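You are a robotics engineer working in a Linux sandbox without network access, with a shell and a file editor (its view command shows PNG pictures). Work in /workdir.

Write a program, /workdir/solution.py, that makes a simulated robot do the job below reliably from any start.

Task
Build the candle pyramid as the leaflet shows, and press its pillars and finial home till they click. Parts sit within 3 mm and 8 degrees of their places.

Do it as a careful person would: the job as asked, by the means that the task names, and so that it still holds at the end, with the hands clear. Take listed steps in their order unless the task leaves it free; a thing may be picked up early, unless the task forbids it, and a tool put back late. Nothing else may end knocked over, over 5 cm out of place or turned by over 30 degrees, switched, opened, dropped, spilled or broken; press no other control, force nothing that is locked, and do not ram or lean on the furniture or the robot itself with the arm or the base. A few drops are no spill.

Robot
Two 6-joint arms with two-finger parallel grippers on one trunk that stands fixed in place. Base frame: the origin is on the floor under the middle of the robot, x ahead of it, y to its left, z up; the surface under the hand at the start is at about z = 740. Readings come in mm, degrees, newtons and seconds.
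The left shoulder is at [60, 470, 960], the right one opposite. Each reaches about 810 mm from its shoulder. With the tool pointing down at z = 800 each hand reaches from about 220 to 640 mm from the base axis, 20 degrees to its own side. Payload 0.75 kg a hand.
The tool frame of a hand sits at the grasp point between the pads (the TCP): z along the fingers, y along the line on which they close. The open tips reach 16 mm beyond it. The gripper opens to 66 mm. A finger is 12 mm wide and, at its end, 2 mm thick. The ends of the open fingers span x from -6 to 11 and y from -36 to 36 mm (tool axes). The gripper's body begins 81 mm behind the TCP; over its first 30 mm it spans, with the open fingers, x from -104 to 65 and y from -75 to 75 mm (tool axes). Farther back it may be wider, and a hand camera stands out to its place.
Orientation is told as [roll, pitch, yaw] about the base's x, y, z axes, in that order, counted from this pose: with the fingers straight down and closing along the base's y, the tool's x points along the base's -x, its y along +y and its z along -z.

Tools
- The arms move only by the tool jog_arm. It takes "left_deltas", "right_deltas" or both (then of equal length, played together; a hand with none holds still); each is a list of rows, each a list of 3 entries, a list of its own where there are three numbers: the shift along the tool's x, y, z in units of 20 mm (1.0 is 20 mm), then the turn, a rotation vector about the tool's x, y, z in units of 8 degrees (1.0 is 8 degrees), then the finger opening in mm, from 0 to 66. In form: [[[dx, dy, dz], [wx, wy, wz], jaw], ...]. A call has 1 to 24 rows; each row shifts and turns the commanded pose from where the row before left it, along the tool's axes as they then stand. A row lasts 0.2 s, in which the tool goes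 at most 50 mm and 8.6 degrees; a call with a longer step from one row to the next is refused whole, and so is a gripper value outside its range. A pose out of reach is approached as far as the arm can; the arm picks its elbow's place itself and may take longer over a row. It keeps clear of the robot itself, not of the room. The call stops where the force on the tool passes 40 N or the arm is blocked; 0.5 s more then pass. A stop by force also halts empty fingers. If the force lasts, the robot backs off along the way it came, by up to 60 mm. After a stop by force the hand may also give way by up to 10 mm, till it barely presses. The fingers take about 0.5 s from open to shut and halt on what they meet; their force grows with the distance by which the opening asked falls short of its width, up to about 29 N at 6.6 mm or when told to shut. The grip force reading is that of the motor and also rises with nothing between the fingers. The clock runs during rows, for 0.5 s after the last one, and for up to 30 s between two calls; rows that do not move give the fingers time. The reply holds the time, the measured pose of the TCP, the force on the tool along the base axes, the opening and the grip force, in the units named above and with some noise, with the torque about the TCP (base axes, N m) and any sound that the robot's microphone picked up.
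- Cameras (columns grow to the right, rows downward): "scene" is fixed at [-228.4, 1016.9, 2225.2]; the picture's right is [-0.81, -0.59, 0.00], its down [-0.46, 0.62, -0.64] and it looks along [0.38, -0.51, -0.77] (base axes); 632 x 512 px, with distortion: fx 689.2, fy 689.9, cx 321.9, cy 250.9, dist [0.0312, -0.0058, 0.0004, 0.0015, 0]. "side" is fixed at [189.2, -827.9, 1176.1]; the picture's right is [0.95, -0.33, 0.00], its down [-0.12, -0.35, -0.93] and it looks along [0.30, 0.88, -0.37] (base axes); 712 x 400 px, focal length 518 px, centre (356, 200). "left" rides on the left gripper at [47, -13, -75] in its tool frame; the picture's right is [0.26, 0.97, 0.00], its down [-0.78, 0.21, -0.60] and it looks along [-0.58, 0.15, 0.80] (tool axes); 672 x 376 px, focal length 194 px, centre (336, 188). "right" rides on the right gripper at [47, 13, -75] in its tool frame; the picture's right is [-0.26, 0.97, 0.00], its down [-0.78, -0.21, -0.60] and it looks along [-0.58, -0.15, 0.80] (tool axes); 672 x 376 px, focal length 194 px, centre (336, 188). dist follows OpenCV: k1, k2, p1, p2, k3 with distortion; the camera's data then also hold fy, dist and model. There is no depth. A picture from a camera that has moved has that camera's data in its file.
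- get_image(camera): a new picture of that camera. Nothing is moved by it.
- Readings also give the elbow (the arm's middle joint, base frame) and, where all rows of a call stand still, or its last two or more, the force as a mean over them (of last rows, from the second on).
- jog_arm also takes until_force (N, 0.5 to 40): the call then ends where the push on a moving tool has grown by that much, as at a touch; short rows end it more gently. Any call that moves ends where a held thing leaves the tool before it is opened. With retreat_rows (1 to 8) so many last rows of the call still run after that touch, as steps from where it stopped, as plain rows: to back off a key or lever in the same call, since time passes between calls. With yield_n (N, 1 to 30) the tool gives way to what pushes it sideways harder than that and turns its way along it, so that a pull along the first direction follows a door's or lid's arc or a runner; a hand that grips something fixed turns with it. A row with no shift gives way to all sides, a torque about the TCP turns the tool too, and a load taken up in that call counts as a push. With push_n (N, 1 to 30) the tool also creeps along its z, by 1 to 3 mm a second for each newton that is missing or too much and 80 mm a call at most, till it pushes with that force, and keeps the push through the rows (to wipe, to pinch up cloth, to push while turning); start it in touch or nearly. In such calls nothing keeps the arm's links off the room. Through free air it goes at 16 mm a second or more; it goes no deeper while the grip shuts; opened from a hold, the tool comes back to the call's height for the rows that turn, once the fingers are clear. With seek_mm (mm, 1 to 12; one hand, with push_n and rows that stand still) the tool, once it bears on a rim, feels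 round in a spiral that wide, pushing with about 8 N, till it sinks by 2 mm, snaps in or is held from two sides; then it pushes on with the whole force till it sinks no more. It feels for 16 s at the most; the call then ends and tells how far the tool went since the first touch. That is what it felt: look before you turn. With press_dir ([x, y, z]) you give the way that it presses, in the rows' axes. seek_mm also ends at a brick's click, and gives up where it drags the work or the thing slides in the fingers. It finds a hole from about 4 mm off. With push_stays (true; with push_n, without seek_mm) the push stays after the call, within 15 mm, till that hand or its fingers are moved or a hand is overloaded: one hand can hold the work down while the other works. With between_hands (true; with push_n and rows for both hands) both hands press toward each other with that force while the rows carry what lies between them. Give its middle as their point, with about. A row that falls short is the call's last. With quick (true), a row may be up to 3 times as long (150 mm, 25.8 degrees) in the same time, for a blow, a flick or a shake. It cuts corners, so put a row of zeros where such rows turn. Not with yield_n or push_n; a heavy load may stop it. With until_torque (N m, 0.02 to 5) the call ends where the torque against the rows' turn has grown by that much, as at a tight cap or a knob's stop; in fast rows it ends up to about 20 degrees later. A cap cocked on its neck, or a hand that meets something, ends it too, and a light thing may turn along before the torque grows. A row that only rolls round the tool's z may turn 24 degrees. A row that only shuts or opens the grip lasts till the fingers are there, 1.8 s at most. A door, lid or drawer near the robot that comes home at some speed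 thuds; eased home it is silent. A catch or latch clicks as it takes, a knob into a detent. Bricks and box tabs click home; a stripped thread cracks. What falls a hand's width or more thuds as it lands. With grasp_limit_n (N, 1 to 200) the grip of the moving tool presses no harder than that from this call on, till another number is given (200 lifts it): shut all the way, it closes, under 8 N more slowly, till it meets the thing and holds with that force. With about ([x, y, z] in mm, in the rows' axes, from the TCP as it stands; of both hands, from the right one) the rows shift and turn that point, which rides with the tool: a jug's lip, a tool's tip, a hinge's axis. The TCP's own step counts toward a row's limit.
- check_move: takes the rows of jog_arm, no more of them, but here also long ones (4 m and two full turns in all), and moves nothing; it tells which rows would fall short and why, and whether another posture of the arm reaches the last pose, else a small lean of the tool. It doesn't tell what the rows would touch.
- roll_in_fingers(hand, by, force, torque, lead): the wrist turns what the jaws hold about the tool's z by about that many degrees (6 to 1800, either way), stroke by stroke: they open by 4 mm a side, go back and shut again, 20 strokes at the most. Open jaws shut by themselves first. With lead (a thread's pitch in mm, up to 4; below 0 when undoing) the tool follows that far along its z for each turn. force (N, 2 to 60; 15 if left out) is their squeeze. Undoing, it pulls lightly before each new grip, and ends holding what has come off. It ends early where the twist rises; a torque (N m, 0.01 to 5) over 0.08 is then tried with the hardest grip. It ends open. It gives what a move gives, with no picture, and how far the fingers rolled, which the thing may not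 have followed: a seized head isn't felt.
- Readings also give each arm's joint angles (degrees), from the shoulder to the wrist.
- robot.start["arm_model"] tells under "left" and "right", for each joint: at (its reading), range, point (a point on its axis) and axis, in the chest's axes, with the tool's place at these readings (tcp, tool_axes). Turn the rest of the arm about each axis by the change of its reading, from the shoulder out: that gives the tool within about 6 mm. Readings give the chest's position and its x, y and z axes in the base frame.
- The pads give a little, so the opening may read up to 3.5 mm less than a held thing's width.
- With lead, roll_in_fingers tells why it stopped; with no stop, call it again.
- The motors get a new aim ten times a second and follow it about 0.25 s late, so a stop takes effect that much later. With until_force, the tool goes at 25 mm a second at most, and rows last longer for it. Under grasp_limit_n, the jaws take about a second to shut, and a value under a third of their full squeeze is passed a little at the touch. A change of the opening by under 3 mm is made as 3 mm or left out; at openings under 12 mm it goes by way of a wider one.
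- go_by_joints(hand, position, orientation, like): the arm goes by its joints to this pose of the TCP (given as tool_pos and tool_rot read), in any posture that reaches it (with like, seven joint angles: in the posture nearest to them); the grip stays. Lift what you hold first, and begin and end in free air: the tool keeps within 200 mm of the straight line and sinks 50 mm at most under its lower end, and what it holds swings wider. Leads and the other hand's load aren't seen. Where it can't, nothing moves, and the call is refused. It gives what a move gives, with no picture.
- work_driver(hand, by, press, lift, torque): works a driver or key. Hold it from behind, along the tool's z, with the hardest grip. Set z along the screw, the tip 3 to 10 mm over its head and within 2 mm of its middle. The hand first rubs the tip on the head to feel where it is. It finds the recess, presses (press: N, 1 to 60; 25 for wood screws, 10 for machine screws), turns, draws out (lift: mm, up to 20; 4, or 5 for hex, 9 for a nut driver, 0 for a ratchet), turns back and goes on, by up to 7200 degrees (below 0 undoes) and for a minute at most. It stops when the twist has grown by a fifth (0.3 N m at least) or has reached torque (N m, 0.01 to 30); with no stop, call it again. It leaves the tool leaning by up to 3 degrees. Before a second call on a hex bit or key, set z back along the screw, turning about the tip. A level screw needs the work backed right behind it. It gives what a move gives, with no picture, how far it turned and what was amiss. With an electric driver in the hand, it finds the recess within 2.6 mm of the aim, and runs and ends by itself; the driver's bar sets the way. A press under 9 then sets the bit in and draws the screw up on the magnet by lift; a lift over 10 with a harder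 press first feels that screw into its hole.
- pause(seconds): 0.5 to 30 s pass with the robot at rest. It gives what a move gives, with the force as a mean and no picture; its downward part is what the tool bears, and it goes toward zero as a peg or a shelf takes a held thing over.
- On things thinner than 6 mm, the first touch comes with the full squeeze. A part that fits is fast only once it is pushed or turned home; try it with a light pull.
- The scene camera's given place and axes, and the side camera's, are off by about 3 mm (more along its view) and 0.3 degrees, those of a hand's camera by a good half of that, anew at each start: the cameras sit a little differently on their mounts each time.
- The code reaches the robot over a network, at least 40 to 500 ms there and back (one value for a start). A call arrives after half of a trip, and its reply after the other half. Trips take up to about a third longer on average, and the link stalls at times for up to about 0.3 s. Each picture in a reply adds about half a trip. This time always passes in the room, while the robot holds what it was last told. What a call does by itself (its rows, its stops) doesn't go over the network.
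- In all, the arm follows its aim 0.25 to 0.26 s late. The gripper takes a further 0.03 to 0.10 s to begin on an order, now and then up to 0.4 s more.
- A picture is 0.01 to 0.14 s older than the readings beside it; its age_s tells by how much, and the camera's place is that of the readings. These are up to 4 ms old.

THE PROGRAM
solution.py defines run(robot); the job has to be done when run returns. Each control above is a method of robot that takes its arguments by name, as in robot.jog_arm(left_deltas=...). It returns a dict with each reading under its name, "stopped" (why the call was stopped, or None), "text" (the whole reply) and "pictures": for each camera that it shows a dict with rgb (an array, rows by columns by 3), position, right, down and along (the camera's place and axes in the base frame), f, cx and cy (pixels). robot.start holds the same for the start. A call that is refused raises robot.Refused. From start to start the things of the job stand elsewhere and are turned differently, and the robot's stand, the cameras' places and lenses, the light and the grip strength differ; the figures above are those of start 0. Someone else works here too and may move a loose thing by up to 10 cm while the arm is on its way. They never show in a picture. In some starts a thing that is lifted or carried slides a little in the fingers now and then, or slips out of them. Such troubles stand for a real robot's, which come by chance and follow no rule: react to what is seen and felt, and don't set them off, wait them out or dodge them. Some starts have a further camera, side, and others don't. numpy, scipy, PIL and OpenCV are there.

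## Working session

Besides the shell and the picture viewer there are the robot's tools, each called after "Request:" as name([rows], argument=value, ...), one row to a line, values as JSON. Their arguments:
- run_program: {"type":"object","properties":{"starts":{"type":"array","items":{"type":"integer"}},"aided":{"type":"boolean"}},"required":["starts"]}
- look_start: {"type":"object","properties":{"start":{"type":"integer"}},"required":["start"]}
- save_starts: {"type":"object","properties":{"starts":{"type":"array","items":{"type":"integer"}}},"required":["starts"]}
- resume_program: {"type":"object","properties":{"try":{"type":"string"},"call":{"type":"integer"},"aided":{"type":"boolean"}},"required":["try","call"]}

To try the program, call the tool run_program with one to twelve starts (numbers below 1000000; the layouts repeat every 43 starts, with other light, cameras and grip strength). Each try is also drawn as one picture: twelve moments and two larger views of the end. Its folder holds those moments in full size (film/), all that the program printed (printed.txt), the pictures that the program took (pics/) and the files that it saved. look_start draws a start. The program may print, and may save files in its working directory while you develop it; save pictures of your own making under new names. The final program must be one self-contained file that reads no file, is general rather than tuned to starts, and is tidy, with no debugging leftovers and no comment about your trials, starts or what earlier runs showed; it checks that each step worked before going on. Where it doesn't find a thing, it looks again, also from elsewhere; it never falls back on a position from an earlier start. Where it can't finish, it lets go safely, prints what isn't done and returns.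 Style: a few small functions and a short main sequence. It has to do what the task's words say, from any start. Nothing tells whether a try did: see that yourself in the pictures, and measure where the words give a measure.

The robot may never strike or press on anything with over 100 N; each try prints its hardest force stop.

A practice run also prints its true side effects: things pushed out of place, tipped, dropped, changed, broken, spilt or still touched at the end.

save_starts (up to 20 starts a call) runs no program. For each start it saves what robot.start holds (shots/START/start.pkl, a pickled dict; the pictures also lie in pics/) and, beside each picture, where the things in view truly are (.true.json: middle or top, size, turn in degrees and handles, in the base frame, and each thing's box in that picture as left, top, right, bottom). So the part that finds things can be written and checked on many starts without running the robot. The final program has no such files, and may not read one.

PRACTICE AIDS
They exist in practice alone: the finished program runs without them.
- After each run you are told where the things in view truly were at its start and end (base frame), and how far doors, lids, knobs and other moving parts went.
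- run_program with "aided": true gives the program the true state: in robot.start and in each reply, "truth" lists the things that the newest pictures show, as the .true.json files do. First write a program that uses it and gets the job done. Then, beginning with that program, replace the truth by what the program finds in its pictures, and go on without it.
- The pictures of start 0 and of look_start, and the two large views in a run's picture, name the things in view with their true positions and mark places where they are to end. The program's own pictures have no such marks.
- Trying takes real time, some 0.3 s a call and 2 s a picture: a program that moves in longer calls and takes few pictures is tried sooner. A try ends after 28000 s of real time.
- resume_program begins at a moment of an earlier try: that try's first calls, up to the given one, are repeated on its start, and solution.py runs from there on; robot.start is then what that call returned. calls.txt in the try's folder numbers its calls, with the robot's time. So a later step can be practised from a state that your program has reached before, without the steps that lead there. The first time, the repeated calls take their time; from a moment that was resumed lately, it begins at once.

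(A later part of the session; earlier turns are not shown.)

```bash
cd /workdir; wc -l src/*; cat src/p7_plan*
```

```text
    65 src/p1_geo.py
   117 src/p2_shapes.py
    58 src/p3_parts.txt
   105 src/p3z_nodes.py
   206 src/p4_view.py
   238 src/p5_arm.py
   300 src/p6_fit.py
   317 src/p7_plan.py
   352 src/p8_shop.py
   687 src/p9_skills.py
  2445 total
# ---------------------------------------------------------------- planning grasps and paths

PLATFORM_EDGE, PLATFORM_TOP = 180.0, 840.0
FULL_TURN = range(0, 360, 15)
CLEAR_ENOUGH, BRUSH, HANDS_APART = 12.0, 1.5, 6.0
YOKE_LEVEL = 870.0


@functools.cache
def hand_shape(opening):
    return Shape(SOLIDS["palm"] + copies(SOLIDS["finger"], [shift(0, opening / 2)])
                 + copies(SOLIDS["other finger"], [shift(0, -opening / 2)]))


def coarse_skin(shape):
    return shape.skin(2.5 + 2.5 * (shape.radius // 100))[0]


class Obstacles:
    """The table, the robot's platform and the surfaces of some bodies. What things lie on may be brushed."""

    def __init__(self, bodies):
        skins = [apply(body.T, coarse_skin(body.shape)) - UP * BRUSH * (body.kind in SUPPORTS) for body in bodies]
        self.points = np.vstack([np.zeros((0, 3)), *skins]).T.astype(np.float32, order="C")
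        self.supports = [Body(body.kind, body.T) for body in bodies if body.kind in SUPPORTS]

    def distance(self, shape, T):
        """How far a shape at this pose is from the bodies, up to a limit."""
        local = (T[:3, :3].T.astype(np.float32) @ self.points).T - (T[:3, 3] @ T[:3, :3]).astype(np.float32)
        return shape.gaps(local, 22).min(initial=22)

    def clearance(self, shape, T):
        """How far a shape at this pose is from everything, up to a limit."""
        corners = apply(T, shape.vertices)
        floor = (corners[:, 2] - floor_heights(self.supports, corners[:, :2])).min() + BRUSH
        platform = np.maximum(corners[:, 0] - PLATFORM_EDGE, corners[:, 2] - PLATFORM_TOP).min()
        return min(self.distance(shape, T), floor, platform - 10)


def strain(q):
    """The cost of postures: it grows toward the ends of the joints' ranges and is infinite beyond them."""
    room = np.minimum(q - JOINT_LOW, JOINT_HIGH - q)
    upper, fore = np.radians(q[..., 1]), np.radians(q[..., 1] + q[..., 2])
    reach = UPPER_ARM[0] * np.cos(upper) + UPPER_ARM[2] * np.sin(upper) + FOREARM * np.sin(fore)
    cost = (np.maximum(1 - room / [10, 13, 30, 40, 22, 40], 0) ** 2).sum(-1) * 2 + np.maximum(220 - reach, 0) / 20
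    cost += (q[..., 3] / 150) ** 2 + (q[..., 5] / 200) ** 2
    return np.where((room > 0).all(-1) & (reach > 150), cost, np.inf)


def reluctance(arm, tools):
    """The cost of tool poses that are like those at which the arm has lately failed to grip."""
    return sum(2.5 * (np.linalg.norm((tools - T)[..., :3, :] / (0.6, 0.6, 0.6, 50), axis=(-2, -1)) < 1) for T in arm.failures)


def tightness(clearance):
    """The cost of passing things this closely."""
    return np.inf if clearance < 0.8 else 6 / clearance - 0.5 if clearance < CLEAR_ENOUGH else 0.0


def cheapest(costs, extra, tries):
    """A low cost and its index. The slow extra cost is worked out for the likeliest options only."""
    best = (np.inf, None)
    for tried, k in enumerate(np.argsort(costs)):
        if not costs[k] < best[0] - 0.2 or (tried >= tries and best[1] is not None):
            break
        best = min(best, (costs[k] + extra(k), k), key=lambda option: option[0])
    return best


class Grip:
    """A way to take a part, with the tool's pose in the part's frame as it closes in (T) and once it holds.

    The two differ where the fingers come in rolled against a flat part and turn it as they shut.
    A rough grip is only good for laying a part elsewhere.
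    """

    def __init__(self, place, lean, width, cost=0.0, depth=7.0, roll=0, rough=False, spare=14):
        self.pads = shift(3.5, 0, depth)
        self.T, self.held = (place @ turn("x", angle) @ turn("y", 180 - lean) @ inverse(self.pads) for angle in (roll, 0))
        self.width, self.cost, self.rough = width, cost, rough
        self.play, self.square = 3 if rough else 1 + abs(roll) / 14, not roll
        self.opening = min(round(width + spare), 66)

    def but(self, **changes):
        grip = copy.copy(self)
        vars(grip).update(changes)
        return grip


def round_grips(*holds):
    """Grips from all leans at (height, width, cost) on a round part; the camera should see its foot."""
    return [Grip(shift(0, 0, z), lean, width, cost + abs(lean - 28) / 40, depth)
            for z, width, cost in holds for depth in (7, 12) for lean in range(-64, 69, 4)]


def side_grips(*holds):
    """Rough grips at (height, width) on a round part that lies on its side."""
    return [Grip(shift(0, 0, z), sign * lean, width, abs(lean - 90) / 40, 13, rough=True)
            for z, width in holds for sign in (1, -1) for lean in range(42, 139, 12)]


ROOT_GRIPS = [Grip(shift(x, 0, 12), lean, 5, abs(lean - 14) / 25 + x / 20, 8, spare=10) for x in (6, 10) for lean in range(-6, 39, 4)]
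EDGE_GRIPS = [Grip(shift(x, y, z) @ turn("x", roll + side) @ turn("z", flip), lean, width,
                   abs(lean) / 60 + abs(roll) / 20 + abs(y) / 2 + width / 40, 14, rough=True)
              for x, z, width in ((15, 9.4, 19), (0, 1.9, 34)) for side, sign in ((90, -1), (-90, 1)) for y in (0, 1.5 * sign)
              for flip in (0, 180) for lean in range(-54, 55, 9) for roll in (-26, -13, 0, 13, 26)]
TAB_GRIPS = [Grip(shift(0, y * side, -9) @ turn("x", -90 * side) @ turn("z", flip), lean, 10, 1 + abs(lean) / 60 + y / 2, 14,
                  rough=True, spare=10)
             for side in (1, -1) for y in (0, 1.5) for flip in (90, -90) for lean in range(-81, 82, 9)]
BLADE_GRIPS = [Grip(BLADE_PITCH @ shift(x, 6 * side) @ turn("x", -90 * side) @ turn("z", flip), lean, 1.6,
                    abs(lean - 10) / 60 + abs(roll) / 25, 10, roll, rough=True, spare=16)
               for x in (50, 66) for side in (1, -1) for flip in (0, 180) for lean in range(-48, 49, 12)
               for roll in (-22, -11, 0, 11, 22)]
END_GRIPS = [Grip(shift(9.5, 0.8, 13.8) @ turn("z", 90 * sign), sign * lean, 29, 3 + abs(lean - 39) / 20, 15.6, spare=10).but(play=1.5)
             for sign in (1, -1) for lean in range(27, 52, 6)]
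GRIPS = {
    "base": [Grip(shift(0, 0, 26) @ turn("z", yaw), lean, 21.4, abs(lean - 20) / 40, 11)
             for yaw in range(0, 180, 12) for lean in range(10, 46, 5)],
    "turntable": round_grips((35, 15.2, 0)),
    "fir": round_grips((34, 18.2, 0), (21, 22, 0.5)),
    "toadstool": round_grips((34, 24, 0.3), (22, 16, 0)),
    "snowman": round_grips((20, 22, 0.2), (36, 16.5, 0.2)),
    "candle": round_grips((52, 13.8, 0), (40, 13.8, 0.3)),
    "pillar": round_grips((103, 15.2, 0)),
    "spindle": round_grips((130, 7.4, 0.3), (114, 14.4, 0)),
    "yoke": [Grip(shift(x, 0, 5.5), lean, 16, abs(lean - 20) / 40, 10) for x in (-22, 22) for lean in range(-44, 45, 4)],
    "hub": round_grips((11, 54.2, 0)),
    "vane": ROOT_GRIPS + END_GRIPS,
    "finial": round_grips((31, 15.6, 0), (17, 10.6, 0.3)),
}
ROUGH_GRIPS = {
    "fir": side_grips((14, 11), (34, 18.2)), "toadstool": side_grips((18, 16), (34, 24)),
    "snowman": side_grips((20, 22), (36, 16.5)), "candle": side_grips((20, 13.8), (45, 13.8)),
    "pillar": side_grips((45, 15), (75, 12)), "spindle": side_grips((80, 5.2), (114, 14.4)),
    "vane": EDGE_GRIPS + TAB_GRIPS + BLADE_GRIPS,
    "finial": side_grips((4, 14.6), (17, 10.6), (31, 15.6)),
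}
PRESS_GRIPS = {
    "pillar": [Grip(shift(0, 0, 117.5 + abs(lean) / 12), lean, 7.8, abs(lean - 15) / 20, 15.5) for lean in range(-40, 41, 5)],
    "finial": [Grip(shift(0, 0, 41), lean, 7, abs(lean) / 10, 15.5) for lean in range(-20, 21, 5)],
}
TURNS = {"vane": [0], "yoke": [0, 180], "base": [0, 180]}
SYMMETRY = {kind: np.array([turn("z", yaw) for yaw in TURNS.get(kind, FULL_TURN)]) for kind in GRIPS}
ENTRY = {"base": 0, "turntable": 13, "fir": 9, "toadstool": 9, "snowman": 9, "candle": 14, "pillar": 13, "yoke": 11.5,
         "spindle": 102, "hub": 16, "vane": 15, "finial": 9}
BACK_OFF, LIFT, HOVER = 35.0, 34.0, 20.0


def exits(T, lift=LIFT):
    """Where the tool stands before it closes in on a pose, and after it has lifted a part from there."""
    return T @ shift(0, 0, -BACK_OFF), shift(0, 0, lift) @ T


class Visits:
    """The cost for an arm of holding a part by a grip, for several poses of the part."""

    def __init__(self, arm, grip, part, poses, lift):
        self.grip, self.part, self.poses = grip, part, poses
        tools = poses @ grip.T
        self.strains = strain(arm.joints_for(np.array([tools, *exits(tools, lift)]))).max(0) + reluctance(arm, tools)

    def tightness(self, k, obstacles):
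        """The cost of reaching the part in between other things, and of lifting it out."""
        T = self.poses[k] @ self.grip.T
        before, above = exits(T)
        opened, shut = hand_shape(self.grip.opening), hand_shape(round(self.grip.width))
        least = opened.gaps(apply(inverse(self.grip.T), coarse_skin(self.part.shape))).min() + 4
        for shape, stop in ((opened, T), (opened, T @ shift(0, 0, -BACK_OFF / 2)), (opened, before), (shut, above)):
            if least > 0.8:
                least = min(least, obstacles.clearance(shape, stop))
        return tightness(least)

    def best(self, obstacles):
        """The lowest cost, and the part's pose for it."""
        cost, k = cheapest(self.strains, lambda k: self.tightness(k, obstacles), 6)
        return cost, None if k is None else self.poses[k]


def equal_poses(part, poses):
    """All poses in which a part would look the same as in these."""
    if part.kind not in TURNS:
        poses = [T @ turn("z", bearing(T[2])) for T in poses]
    return np.concatenate([T @ SYMMETRY[part.kind] for T in poses])


Plan = collections.namedtuple("Plan", "cost arm grip", defaults=(np.inf, None, None))


def plan_transfer(arms, part, seats, obstacles, grips=None):
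    """The best arm and grip for taking a part to one of some seats. A part in a stand must be gripped squarely."""
    starts, ends, lift = equal_poses(part, [part.T]), equal_poses(part, seats), ENTRY[part.kind] + HOVER
    options = [(arm, grip, Visits(arm, grip, part, starts, LIFT), Visits(arm, grip.but(T=grip.held), part, ends, lift))
               for arm, grip in itertools.product(arms, grips or GRIPS[part.kind]) if grip.square or not part.parent]
    least = [grip.cost + picks.strains.min() + places.strains.min() for _, grip, picks, places in options]
    taken = {}

    def extra(k):
        _, grip, picks, places = options[k]
        cost, taken[k] = picks.best(obstacles)
        return grip.cost + cost + places.best(obstacles)[0] - least[k] if np.isfinite(cost) else cost
    cost, k = cheapest(least, extra, 24)
    if k is None:
        return Plan()
    arm, grip = options[k][:2]
    spin = inverse(part.T) @ taken[k]
    return Plan(cost, arm, grip.but(T=spin @ grip.T, held=spin @ grip.held))


def hands_apart(hold, opening, grip):
    """How close a hand that takes a part by this grip comes to one that holds it at this pose in the part's frame."""
    points = apply(inverse(grip.T) @ hold, coarse_skin(hand_shape(opening)))
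    return min(hand_shape(grip.opening).gaps(points + UP * way, 25).min() for way in (0, BACK_OFF / 2, BACK_OFF))


@functools.cache
def passing_grips():
    """The rough grips on a vane that leave its root free for the other hand."""
    return [grip for grip in TAB_GRIPS + BLADE_GRIPS
            if any(hands_apart(grip.held, grip.opening, other) > HANDS_APART for other in ROOT_GRIPS[::5])]


def plan_onward(arm, part, seats, obstacles, extra=lambda grip: 0.0):
    """The best grip for an arm to bring a vane to one of some seats, wherever it gets the vane from."""
    visits = [Visits(arm, grip, part, np.array(seats), ENTRY["vane"] + HOVER) for grip in ROOT_GRIPS]
    cost, k = cheapest([v.grip.cost + v.strains.min() for v in visits],
                       lambda k: visits[k].best(obstacles)[0] - visits[k].strains.min() + extra(ROOT_GRIPS[k]), 8)
    return Plan() if k is None else Plan(cost, arm, ROOT_GRIPS[k])


def plan_meeting(giver, taker, grip, obstacles):
    """The pose of the giver's part at which the taker can best take it by this grip, or None."""
    part, turns = giver.held, [turn("z", roll) for roll in range(0, 360, 30)]
    spots = [shift(x, y, z) for x in (300, 380, 460) for y in range(-220, 221, 55) for z in (960, 1020)]
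    leans = [tool_pose(0, 0, 0, heading, tilt) @ T for heading in FULL_TURN for tilt in (15, 35, 55, 70) for T in turns]
    poses = (np.array(spots)[:, None] @ np.array(leans)).reshape(-1, 4, 4) @ inverse(grip.T)
    hands = [(giver, poses @ inverse(part.local)), (taker, poses @ grip.T)]
    above = cKDTree(obstacles.points[:2, obstacles.points[2] > YOKE_LEVEL].T)
    costs = np.array([2.0 * len(above.query_ball_point(T[:2, 3], 90)[:1]) for T in spots]).repeat(len(leans))
    for arm, tools in hands:
        costs += np.maximum(strain(arm.joints_for(tools)), strain(arm.joints_for(exits(tools)[0])))
        costs += 8 * np.maximum(tools[:, 2, 2] + 0.4, 0) + np.abs(tools[:, 2, 3] - 940) / 100 + reluctance(arm, tools)

    def hindrance(k):
        shapes = [(part.shape, poses[k])] + [(hand_shape(20), tools[k]) for _, tools in hands]
        return 0.0 if all(obstacles.clearance(*placed) > 20 for placed in shapes) else np.inf
    cost, k = cheapest(costs, hindrance, 1)
    log("  meeting", round(cost, 2), *([poses[k][:3, 3].round()] + [(arm.joints_for(tools[k]).round(), tools[k][:3, 2]) for arm, tools in hands] if k is not None else []))  #dev
    return None if k is None else poses[k]


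def raised(arm, q, height):
    """Joints for the tool's pose at q raised by this much, drawn toward the shoulder where it has to be."""
    T = shift(0, 0, height) @ arm.pose_at(q)
    inward = unit((arm.stand.T[:3, 3] - T[:3, 3]) * [1, 1, 0])
    options = [arm.joints_for(shift(*inward * way) @ T) for way in (0, 20, 40, 70, 100, -30)]
    return next((joints for joints in options if np.isfinite(strain(joints))), None)


def hand_clearance(arm, T, obstacles):
    """How far a hand and its load would be from things, with the tool at this pose."""
    gap = obstacles.clearance(hand_shape(round(arm.width if arm.held else arm.opening)), T)
    return min(gap, obstacles.clearance(arm.held.shape, T @ arm.held.local)) if arm.held else gap


class Way:
    """The way of a hand and its load to a goal. It should keep 20 mm clear of things, less near its ends."""

    def __init__(self, arm, goal, obstacles):
        self.arm, self.goal, self.obstacles = arm, goal, obstacles
        self.ends = [(T[:3, 3], hand_clearance(arm, T, obstacles) - 2) for T in map(arm.pose_at, (arm.q, goal))]

    def slack(self, points):
        """By how much a joint path is clearer of things than it should be."""
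        poses, slack = [self.arm.pose_at(q) for q in paced(points, 70, 4)], np.inf
        for k in sorted(range(len(poses)), key=lambda k: k % 4):
            needed = min(20, *(gap + 0.2 * np.linalg.norm(poses[k][:3, 3] - end) for end, gap in self.ends))
            slack = min(slack, hand_clearance(self.arm, poses[k], self.obstacles) - needed)
            if slack < -6:
                break
        return slack

    def over_the_top(self):
        """Paths that rise, cross and come down again, the lowest first."""
        heights = (0, 30, 70, 120, 180, 250)
        starts, goals = ([raised(self.arm, q, height) if height else q for height in heights] for q in (self.arm.q, self.goal))
        for i, j in sorted(itertools.product(range(len(heights)), repeat=2), key=sum):
            if starts[i] is not None and goals[j] is not None:
                yield [starts[i]][:i] + [goals[j]][:j] + [self.goal]

    def detour(self, slack):
        """A path that is found by branching out at random from both ends, or None."""
        random, trees = np.random.default_rng(0), ([[self.arm.q]], [[self.goal]])
        for k in range(500):
            branch = trees[k % 2][random.integers(len(trees[k % 2]))]
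            q = branch[-1] + random.normal(0, (10, 10, 14, 8, 12, 10)) * random.uniform(0.2, 1.2)
            near = min(np.linalg.norm(self.arm.pose_at(q)[:3, 3] - end) for end, _ in self.ends) < 200
            if near and np.isfinite(strain(q)) and self.slack([branch[-1], q]) >= slack:
                trees[k % 2].append(branch + [q])
                for other in sorted(trees[1 - k % 2], key=lambda other: np.linalg.norm(other[-1] - q) + 30 * len(other))[:2]:
                    if self.slack([q, other[-1]]) >= slack:
                        return self.shortened(other + [q] + branch[::-1] if k % 2 else branch + [q] + other[::-1], slack)
        return None

    def shortened(self, points, slack):
        """The waypoints after the first that can't be left out."""
        k = next((k for k in range(len(points) - 1, 1, -1) if self.slack([points[0], points[k]]) >= slack), 1)
        return [points[k]] + (self.shortened(points[k:], slack) if k < len(points) - 1 else [])

    def path(self):
        """Joint waypoints to the goal, or None."""
        best = (-5.0, None)
        for path in self.over_the_top():
            best = max(best, (self.slack([self.arm.q, *path]), path), key=lambda option: option[0])
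            if best[0] >= 0:
                return path
        return self.detour(0) or best[1] or self.detour(-5)
```

```bash
cd /workdir; sed -n 1,420p src/p9_skills*
```

```text
# ---------------------------------------------------------------- picking and placing

IN_HAND = (0.8, 0.3, 0.8, 1.2, 2.5, 1.2)
PLAY = {"base": (1.2, 1.2, 0, 0, 0, 0.8), "turntable": (0.2, 0.2, 0.1, 0.5, 0.5, 7), "pillar": (0, 0, 0, 0.3, 0.3, 0),
        "yoke": (0.6, 0.6, 0.1, 0.3, 0.3, 0.3), "hub": (0.3, 0.3, 0.1, 1, 1, 7)}
STANDING = ("turntable", "hub", "yoke", "candle")
SETBACKS = 3
PECKS = [(0, 0), (0, 0), (0, 0), (-1, 0), (1, 0), (0, 0), (0, 1), (0, -1), (-1.8, 0), (1.8, 0)]
PRESS_FORCES = (8, 14, 20, 25, 30, 34)


def close_in(shop, plan, part):
    """Bring the open fingers round a part under the camera's eye."""
    arm, grip = plan.arm, plan.grip
    arm.work = part
    arm.failures.append(part.T @ grip.T)
    shop.travel(arm, exits(part.T @ grip.T)[0], grip.opening)
    for distance in (16, 0):
        view = shop.look(arm)
        log("  near", part.kind, view.scores.get(part), step_between(arm.tool.T, part.T @ grip.T))  #dev
        if distance and shop.turn_round(view, part):
            raise Trouble("it lies the other way round")
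        if not shop.track(view, part):
            raise Trouble("it isn't where it was", part)
        arm.grip = grip
        arm.slide(part.T @ grip.T @ shift(0, 0, -distance))
    for allowed in (1.6, 2.2):
        if np.linalg.norm(apply(inverse(arm.tool.T), (part.T @ grip.T)[:3, 3]) * (0.8, 1.2, 0.7)) > allowed:
            arm.slide(part.T @ grip.T)
    log("  close", step_between(np.eye(4), inverse(arm.tool.T) @ part.T @ grip.T))  #dev


def back_off(arm):
    """Open the fingers and draw them back."""
    arm.set_opening(arm.grip.opening)
    arm.held = arm.grip = None
    arm.slide(exits(arm.tool.T)[0])


def grasp(shop, plan, part):
    """Shut the fingers on a part."""
    arm, grip = plan.arm, plan.grip
    if not arm:
        raise Trouble("no grip would do", part)
    close_in(shop, plan, part)
    arm.slipped, arm.setbacks = False, 0
    arm.set_opening(0)
    log("  width", arm.width, arm.grip.width)  #dev
    if arm.empty or abs(arm.width + 1 - grip.width) > 3.5 * grip.play:
        raise Trouble("the grip missed")


def take_hold(shop, arm, part):
    """Take a grasped part to ride with the hand, centred between the fingers."""
    grip, pads = arm.grip, arm.tool.T @ arm.grip.pads
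    aside = (inverse(pads) @ part.T @ grip.T @ grip.pads)[1, 3]
    T = shift(*-aside * pads[:3, 1]) @ part.T @ grip.T @ inverse(grip.held)
    shop.settle(part, arm.tool, T, np.multiply(IN_HAND, grip.play), pads)
    arm.held, part.seat = part, None


def pick(shop, plan, part):
    """Grip a part and lift it."""
    arm, stand, rest = plan.arm, part.parent, part.local
    lift = max(LIFT, ENTRY[part.kind] + 10) if shop.one("base") in part.lineage() else LIFT
    grasp(shop, plan, part)
    take_hold(shop, arm, part)
    start = arm.tool.T
    arm.slide(shift(0, 0, lift) @ start, 90, free=False)
    view = watch(shop, arm)
    if stand and not shop.track(view, stand) and pooled(view.scores, shop.family(stand))[1] < 0.12:
        arm.slide(start, 40, free=False)
        shop.settle(part, stand, stand.T @ rest, np.multiply(NUDGE, 0.3))
        arm.held = None
        raise Trouble("its stand came along", part)
    arm.failures.clear()


def give_up_hold(arm, reason):
    """Stop the step; the held part has to be laid down and gripped anew."""
    arm.setbacks = SETBACKS
    raise Trouble(reason)


def watch(shop, arm, target=None):
    """Look at the held part and at what it is going onto; follow it if it has slid in the fingers."""
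    part, pads = arm.held, arm.tool.T @ arm.grip.pads
    shop.belief.loosen(part, np.multiply(IN_HAND, 0.2), pads)
    before = part.local  #dev
    view = shop.look(arm)
    found = not arm.empty and (shop.track(view, part) or find_in_hand(shop, view, arm))
    arm.slipped |= not found
    if arm.empty:
        raise Trouble("it slipped out of the fingers")
    if target and not found:
        give_up_hold(arm, "it has shifted in the fingers")
    if target and target.kind == "hub" and view.scores.get(target, (0,))[0] < 2 * SEEN:
        give_up_hold(arm, "it hides the hub")
    log("  held", view.scores.get(part), step_between(before @ shift(*part.shape.middle), part.local @ shift(*part.shape.middle)), arm.width, view.scores.get(target))  #dev
    if target and not shop.track(view, target):
        raise Trouble(f"the {target.kind} isn't where it was", target)
    return view


def watch_across(shop, arm):
    """Let the other hand's camera tell how far the held part is from this hand's camera."""
    part, pads = arm.held, arm.tool.T @ arm.grip.pads
    shop.belief.loosen(part, IN_HAND, pads)
    before = inverse(shop.one("base").T) @ part.T  #dev
    with contextlib.suppress(Trouble):
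        view = shop.look_across(arm, part.T[:3, 3] + 5 * UP)
        if view:
            if not shop.track(view, part):
                find_in_hand(shop, view, arm)
            d = step_between(shop.one("base").T @ before, part.T); sight = unit((part.T[:3, 3] - arm.camera.T[:3, 3]) * [1, 1, 0]); M = np.array([sight, np.cross(UP, sight), UP])  #dev
            log("  ACROSS", part.kind, view.scores.get(part), M @ d[:3], M @ d[3:])  #dev


def find_in_hand(shop, view, arm):
    """Find a held part again that has slid or swung far in the fingers."""
    part, pads = arm.held, arm.tool.T @ arm.grip.pads
    swings = [turn("y", angle) for angle in (0, 20, -20, 45, -45)] + [turn("x", angle) for angle in (20, -20)]
    for drop, swing in itertools.product((0, 8, 16), swings):
        T = shift(0, 0, -drop) @ pads @ swing @ inverse(pads) @ part.T
        if shop.try_moved(view, part, inverse(part.T) @ T, SLIP, pads):
            return True
    return False


def hand_over(shop, giver, seats):
    """Let the other hand take a roughly held vane by its root; returns the hand that then holds the vane."""
    part, taker = giver.held, shop.other(giver)
    obstacles, hold = shop.obstacles(part), inverse(part.local)
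    plan = plan_onward(taker, part, seats, obstacles,
                       lambda grip: tightness(hands_apart(hold, giver.grip.opening, grip) - HANDS_APART / 2))
    log("  onward", round(plan.cost, 2), plan.arm and (plan.grip.T[:3, 2], hands_apart(hold, giver.grip.opening, plan.grip)))  #dev
    meeting = plan_meeting(giver, taker, plan.grip, obstacles) if plan.arm else None
    if meeting is None:
        return giver
    shop.travel(giver, meeting @ hold)
    watch(shop, giver)
    shop.belief.loosen(giver.tool, (3, 3, 3, 1, 1, 1))
    grasp(shop, plan, part)
    take_hold(shop, taker, part)
    shop.belief.loosen(part, np.multiply(IN_HAND, 1.5), taker.tool.T @ plan.grip.pads)
    taker.failures.clear()
    giver.held = None
    back_off(giver)
    view = shop.look(giver)
    shop.track(view, part)
    log("  given", view.scores.get(part))  #dev
    watch(shop, taker)
    return taker


def carry(shop, arm, places, target):
    """Bring the held part over the place that suits the hold best; returns its index and the part's turn there."""
    part = arm.held
    height = ENTRY[part.kind] + HOVER if target else LIFT
    visits = Visits(arm, arm.grip.but(T=inverse(part.local)), part, equal_poses(part, places), height)
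    end = visits.best(shop.obstacles(part))[1]
    if end is None:
        return None
    k = min(range(len(places)), key=lambda k: np.linalg.norm(places[k][:3, 3] - end[:3, 3]))
    log("  carry", k, arm.joints_for(end @ inverse(part.local)).round())  #dev
    shop.travel(arm, end @ shift(0, 0, height) @ inverse(part.local))
    watch(shop, arm, target)
    return k, inverse(places[k]) @ end


def feel(shop, arm, target, mouth):
    """Use a blocked part's touch on the rim of its mouth to tell how far away its foot is; returns whether it is there."""
    part, belief = arm.held, shop.belief
    unsettle(shop)
    belief.loosen(part, (1.5, 0.3, 1.5, 0.5, 1.5, 0.5), arm.tool.T @ arm.grip.pads)
    belief.loosen(arm.tool, (0.5, 0.5, 0.5, 0.2, 0.2, 0.2))
    before = (inverse(mouth()) @ part.T)[:3, 3]  #dev
    watch(shop, arm, target)
    foot, gap = part.T[:3, 3], (part.T - mouth())[2, 3]
    seen = (inverse(mouth()) @ part.T)[:3, 3]  #dev
    if -2.5 < gap < 4.5:
        belief.measure((belief.sensitivity(part, foot) - belief.sensitivity(target, foot))[2], -gap, 0.5)
    log("  FELT", part.kind, before, seen, (inverse(mouth()) @ part.T)[:3, 3], inverse(mouth())[:3, :3] @ unit(foot - arm.camera.T[:3, 3]))  #dev
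    belief.loosen(arm.tool, (0.5, 0.5, 0.5, 0.2, 0.2, 0.2))
    return -2.5 < gap < 4.5


def thread(shop, arm, target, place, height, last):
    """Get the held part into the mouth of a hole that lies this high over its place, in light pecks.

    A peck goes down in stages, each with the lag that shows a block. Through the last mouth it goes to the bottom.
    """
    part, on_rim = arm.held, True
    stages = [(4, 2.6), (8.5, 3.5)] if height > 12 else [(4, 2.6)]
    stages += [(height + 2.5, 8 if part.kind in PRESS_GRIPS else 6)] * last

    def mouth():
        return place() @ shift(0, 0, height)

    def move(aim, speed=80, free=False):
        """Move the part's foot to this offset from the mouth; returns by how much it misses that."""
        goal = shift(*aim) @ mouth()
        if np.linalg.norm((goal - part.T)[:2, 3]) > 12:
            raise Trouble("its place has moved")
        arm.slide(goal @ inverse(part.local), speed, free)
        log("  at", aim, step_between(goal, part.T), arm.force)  #dev
        return part.T[:3, 3] - goal[:3, 3]
    for peck, (ahead, across) in enumerate(PECKS):
        sight = unit((part.T[:3, 3] - arm.camera.T[:3, 3]) * [1, 1, 0])
        aim = ahead * sight + across * np.cross(UP, sight)
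        for tries, rise in enumerate((8, 4, 3.6, 3.2, 3.2, 3.2)):
            miss = move(aim + UP * rise, free=rise + height > ENTRY[part.kind])
            if tries < 2:
                watch(shop, arm, target)
                if not tries and (peck in (2, 5) or not on_rim and peck < 2):
                    watch_across(shop, arm)
                miss = (part.T - mouth())[:3, 3] - aim
            if tries and np.linalg.norm(miss[:2]) < 0.45 + 0.1 * tries:
                break
        if all(move(aim - UP * depth, 40)[2] < lag for depth, lag in stages):
            return
        log("  BLOCKED", part.kind, (ahead, across), round((part.T - mouth())[2, 3], 1))  #dev
        on_rim = feel(shop, arm, target, mouth)
    raise Trouble("it doesn't go in")


def let_go(shop, arm, part):
    """Leave a part where it is taken to be; returns whether it is then seen there."""
    arm.held = None
    back_off(arm)
    view = shop.look(arm)
    seen = shop.track(view, part)
    log("  left", view.scores.get(part), seen)  #dev
    return seen


def unsettle(shop):
    """Allow for the pyramid having been moved a little by a touch."""
    for body in shop.family(shop.one("base")):
        shop.belief.loosen(body, PLAY.get(body.kind, np.zeros(6)))


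def holder(shop, part):
    return next((arm for arm in shop.arms if arm.held is part), None)


def set_down(shop, part, *choices):
    """Take a held part to a place on the table from the first list that will do, or else put it down as it is held."""
    arm = holder(shop, part)
    for places in (*choices, places_as_held(shop, part)):
        if chosen := places and carry(shop, arm, places, None):
            break
    else:
        raise Trouble("there is no place to put it down")
    place = places[chosen[0]] @ chosen[1]
    arm.slide(shift(0, 0, 6) @ place @ inverse(part.local), 80)
    arm.slide(shift(0, 0, -3) @ place @ inverse(part.local), 40, free=False)
    shop.settle(part, None, part.T, (1, 1, 1, 3, 3, 3), shift(*part.middle))
    if not let_go(shop, arm, part):
        raise Trouble("it didn't stay where it was put", part)


def free_spots(shop, part):
    """A few spots for a part that are well clear of the other things."""
    xy = np.mgrid[300:620:20, -480:481:20].reshape(2, -1).T
    others = np.vstack([apply(body.T, body.shape.skin(8)[0]) for body in shop.bodies if body is not part])
    room = cKDTree(others[others[:, 2] > BOARD_Z + 1, :2]).query(xy)[0] - part.shape.radius
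    ways = 0.9 * part.shape.radius * (np.array(list(np.ndindex(3, 3))) - 1)
    floors = [floor_heights(shop.bodies, xy + way) for way in ways]
    room[(np.ptp(floors, axis=0) > 0) | (floors[4] > BOARD_Z) | ~shop.on_table(xy, part.shape.radius + 15)] = -1
    worth = np.minimum(room, 50) + np.minimum(np.linalg.norm(xy - shop.one("base").T[:2, 3], axis=1), 260) / 3
    worth -= np.linalg.norm(xy - part.middle[:2], axis=1) / 15 + np.abs(xy[:, 0] - 420) / 10
    if arm := holder(shop, part):
        worth -= np.maximum(np.linalg.norm(xy - arm.stand.T[:2, 3], axis=1) - 460, 0) / 2
    spots = []
    for _ in range(3):
        k = np.where(room > 4, worth, -np.inf).argmax()
        spots += [shift(*xy[k], floors[4][k])] if room[k] > 4 else []
        room[np.linalg.norm(xy - xy[k], axis=1) < 90] = -1
    return spots


def resting_places(shop, part):
    """Poses in which a part could be put down and would stay."""
    places = [spot @ T for spot in free_spots(shop, part) for T in resting_poses(part.kind, 45)]
    if part.kind == "vane":
        return [T for T in places if T[2, 1] < -0.95]
    return [T for T in places if (T[2, 2] > 0.99) == (part.kind in STANDING) or part.kind == "finial"]


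def places_as_held(shop, part):
    """Poses in which a held part or the fingertips would just touch the table, with the hand pointing down."""
    places = []
    for heading, tilt, roll in itertools.product(range(0, 360, 45), (0, 25), (-35, 0, 35)):
        tool = tool_pose(0, 0, 0, heading, tilt) @ turn("x", roll)
        T = tool @ part.local
        low = min(apply(T, part.shape.vertices)[:, 2].min(), apply(tool, hand_shape(40).vertices)[:, 2].min() - 4)
        places.append(shift(*-apply(T, part.shape.middle)[:2], -low) @ T)
    return [spot @ T for spot in free_spots(shop, part) for T in places]


def plan_aside(shop, part, places, *more):
    """The best plan for laying a part in one of some places, by any grip, if these further things stood in the way."""
    obstacles = Obstacles([body for body in shop.bodies if body is not part] + list(more))
    return plan_transfer(shop.arms, part, places, obstacles, GRIPS[part.kind] + ROUGH_GRIPS.get(part.kind, []))


def lay_handier(shop, part, seats=None):
    """Lay a part down so that it can better be taken to a seat, or else passed on; returns whether there was such a way."""
    obstacles, places = shop.obstacles(part), resting_places(shop, part)
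    grips = None if seats else [grip for grip in BLADE_GRIPS if grip.cost < 0.5]
    costs = np.array([plan_transfer(shop.arms, Body(part.kind, T), seats or [T], obstacles, grips).cost for T in places])
    handy = [T for T, cost in zip(places, costs) if cost < min(costs.min() + 1.5, AWKWARD)]
    for options, limit in ((handy, AWKWARD + 2), (places, 2 * AWKWARD), ([part.T], np.inf)) if handy else ():
        plan = plan_aside(shop, part, options)
        log("  handier", part.kind, len(options), "of", len(places), costs.min().round(1), round(plan.cost, 2), plan.arm and plan.grip.width)  #dev
        if plan.cost < limit:
            pick(shop, plan, part)
            set_down(shop, part, handy, places)
            return True
    return False


def stand_up(shop, part):
    """Stand a lying part on its foot, or else lay it handier for that."""
    places = [T for T in resting_places(shop, part) if T[2, 2] > 0.99]
    plan = plan_aside(shop, part, places)
    log("  stand up", round(plan.cost, 2), plan.arm and (plan.arm.side, (plan.grip.T @ plan.grip.pads)[:3, 3], plan.grip.T[:3, 2]))  #dev
    if plan.cost < AWKWARD or not lay_handier(shop, part, places):
        pick(shop, plan, part)
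        set_down(shop, part, places)


def hemmed_in(shop, part):
    """Whether a loose part can be taken now, but hardly once the pyramid stands beside it."""
    base = shop.one("base")
    if part.parent or np.linalg.norm(part.middle - base.middle) > 240:
        return False
    places = resting_places(shop, part)
    now, later = (plan_aside(shop, part, places, *more).cost for more in ([], [Body("pyramid", base.T)]))
    return later > max(now + 2, AWKWARD)


def lay_aside(shop, part):
    """Lay a part somewhere that is well clear of the other things."""
    places = resting_places(shop, part)
    if not holder(shop, part):
        pick(shop, plan_aside(shop, part, places), part)
    set_down(shop, part, places)


# ---------------------------------------------------------------- the pyramid

AWKWARD, TRIES = 7.0, 8
SEAT = 15.8
YOKE_TOP = TABLE_Z + SEAT + 124
SEATS = {
    "turntable": ("base", [shift(0, 0, SEAT)]),
    "fir": ("turntable", [shift(0, 0, PLATE) @ FIGURE_SOCKETS[0]]),
    "toadstool": ("turntable", [shift(0, 0, PLATE) @ FIGURE_SOCKETS[1]]),
    "snowman": ("turntable", [shift(0, 0, PLATE) @ FIGURE_SOCKETS[2]]),
    "candle": ("base", [shift(*at, SEAT) for at in CUPS]),
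    "pillar": ("base", [shift(*at, SEAT) for at in PILLAR_SOCKETS]),
    "yoke": ("base", [shift(0, 0, SEAT + 114)]),
    "spindle": ("turntable", [shift(0, 0, PLATE)]),
    "hub": ("spindle", [shift(0, 0, 121.7)]),
    "vane": ("hub", [shift(0, 0, 19) @ slot for slot in SLOTS]),
    "finial": ("hub", [shift(0, 0, 19)]),
}


def seat_pose(shop, kind, k):
    """Where a part of this kind belongs, as the things that hold it now stand."""
    parent, seats = SEATS[kind]
    T = shop.one(parent).T @ seats[k]
    if kind == "yoke":
        a, b = (apply(pillar.T, UP * 114) for pillar in sorted(shop.all("pillar"), key=lambda pillar: pillar.seat))
        return shift(*(a + b) / 2) @ turn("z", bearing(a - b))
    if kind == "spindle":
        axis = apply(shop.one("yoke").T, UP * 5) - T[:3, 3]
        return pose(T[:3, 3], Rotation.align_vectors([axis], [T[:3, 2]])[0].as_matrix() @ T[:3, :3])
    return T


def free_seats(shop, kind):
    return [k for k in range(len(SEATS[kind][1])) if all(part.seat != k for part in shop.all(kind))]


def sits(shop, part, k):
    """Whether a part is where it belongs."""
    x, y, z = apply(inverse(seat_pose(shop, part.kind, k)), part.T[:3, 3])
    tilt = angle_between(seat_pose(shop, part.kind, k)[:3, 2], part.T[:3, 2])
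    log("SITS", part.kind, np.array([x, y, z, tilt]))  #dev
    return math.hypot(x, y) < 2.5 and z < (5 if part.kind in PRESS_GRIPS else 2.5) and tilt < 6.5


def seat_poses(shop, kind):
    return [seat_pose(shop, kind, k) for k in free_seats(shop, kind)]


def best_plan(shop, parts):
    """The part that is best taken to a free seat next, and the plan for it."""
    seats = seat_poses(shop, parts[0].kind)
    plans = [(part, plan_transfer(shop.arms, part, seats, shop.obstacles(part))) for part in parts]
    return min(plans, key=lambda option: option[1].cost)


def turn_rotor(shop, cost):
    """Turn the rotor to where the next step, whose cost this tells, isn't awkward; returns whether there was such a way."""
    hub = shop.one("hub")
    vanes = [vane for vane in shop.all("vane") if vane.seat is not None]
    for angle in (30, -30, 60, -60, 90, -90, 120, -120) if vanes else ():
        with turned_by(hub, angle):
            if cost() > AWKWARD:
                continue
        step = float(np.clip(angle, -60, 60))
        spin = hub.T @ turn("z", step) @ inverse(hub.T)
        plans = [(vane, plan_transfer(shop.arms, vane, [spin @ vane.T], shop.obstacles(*vanes), ROOT_GRIPS))
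                 for vane in vanes]
        vane, plan = min(plans, key=lambda option: option[1].cost)
```

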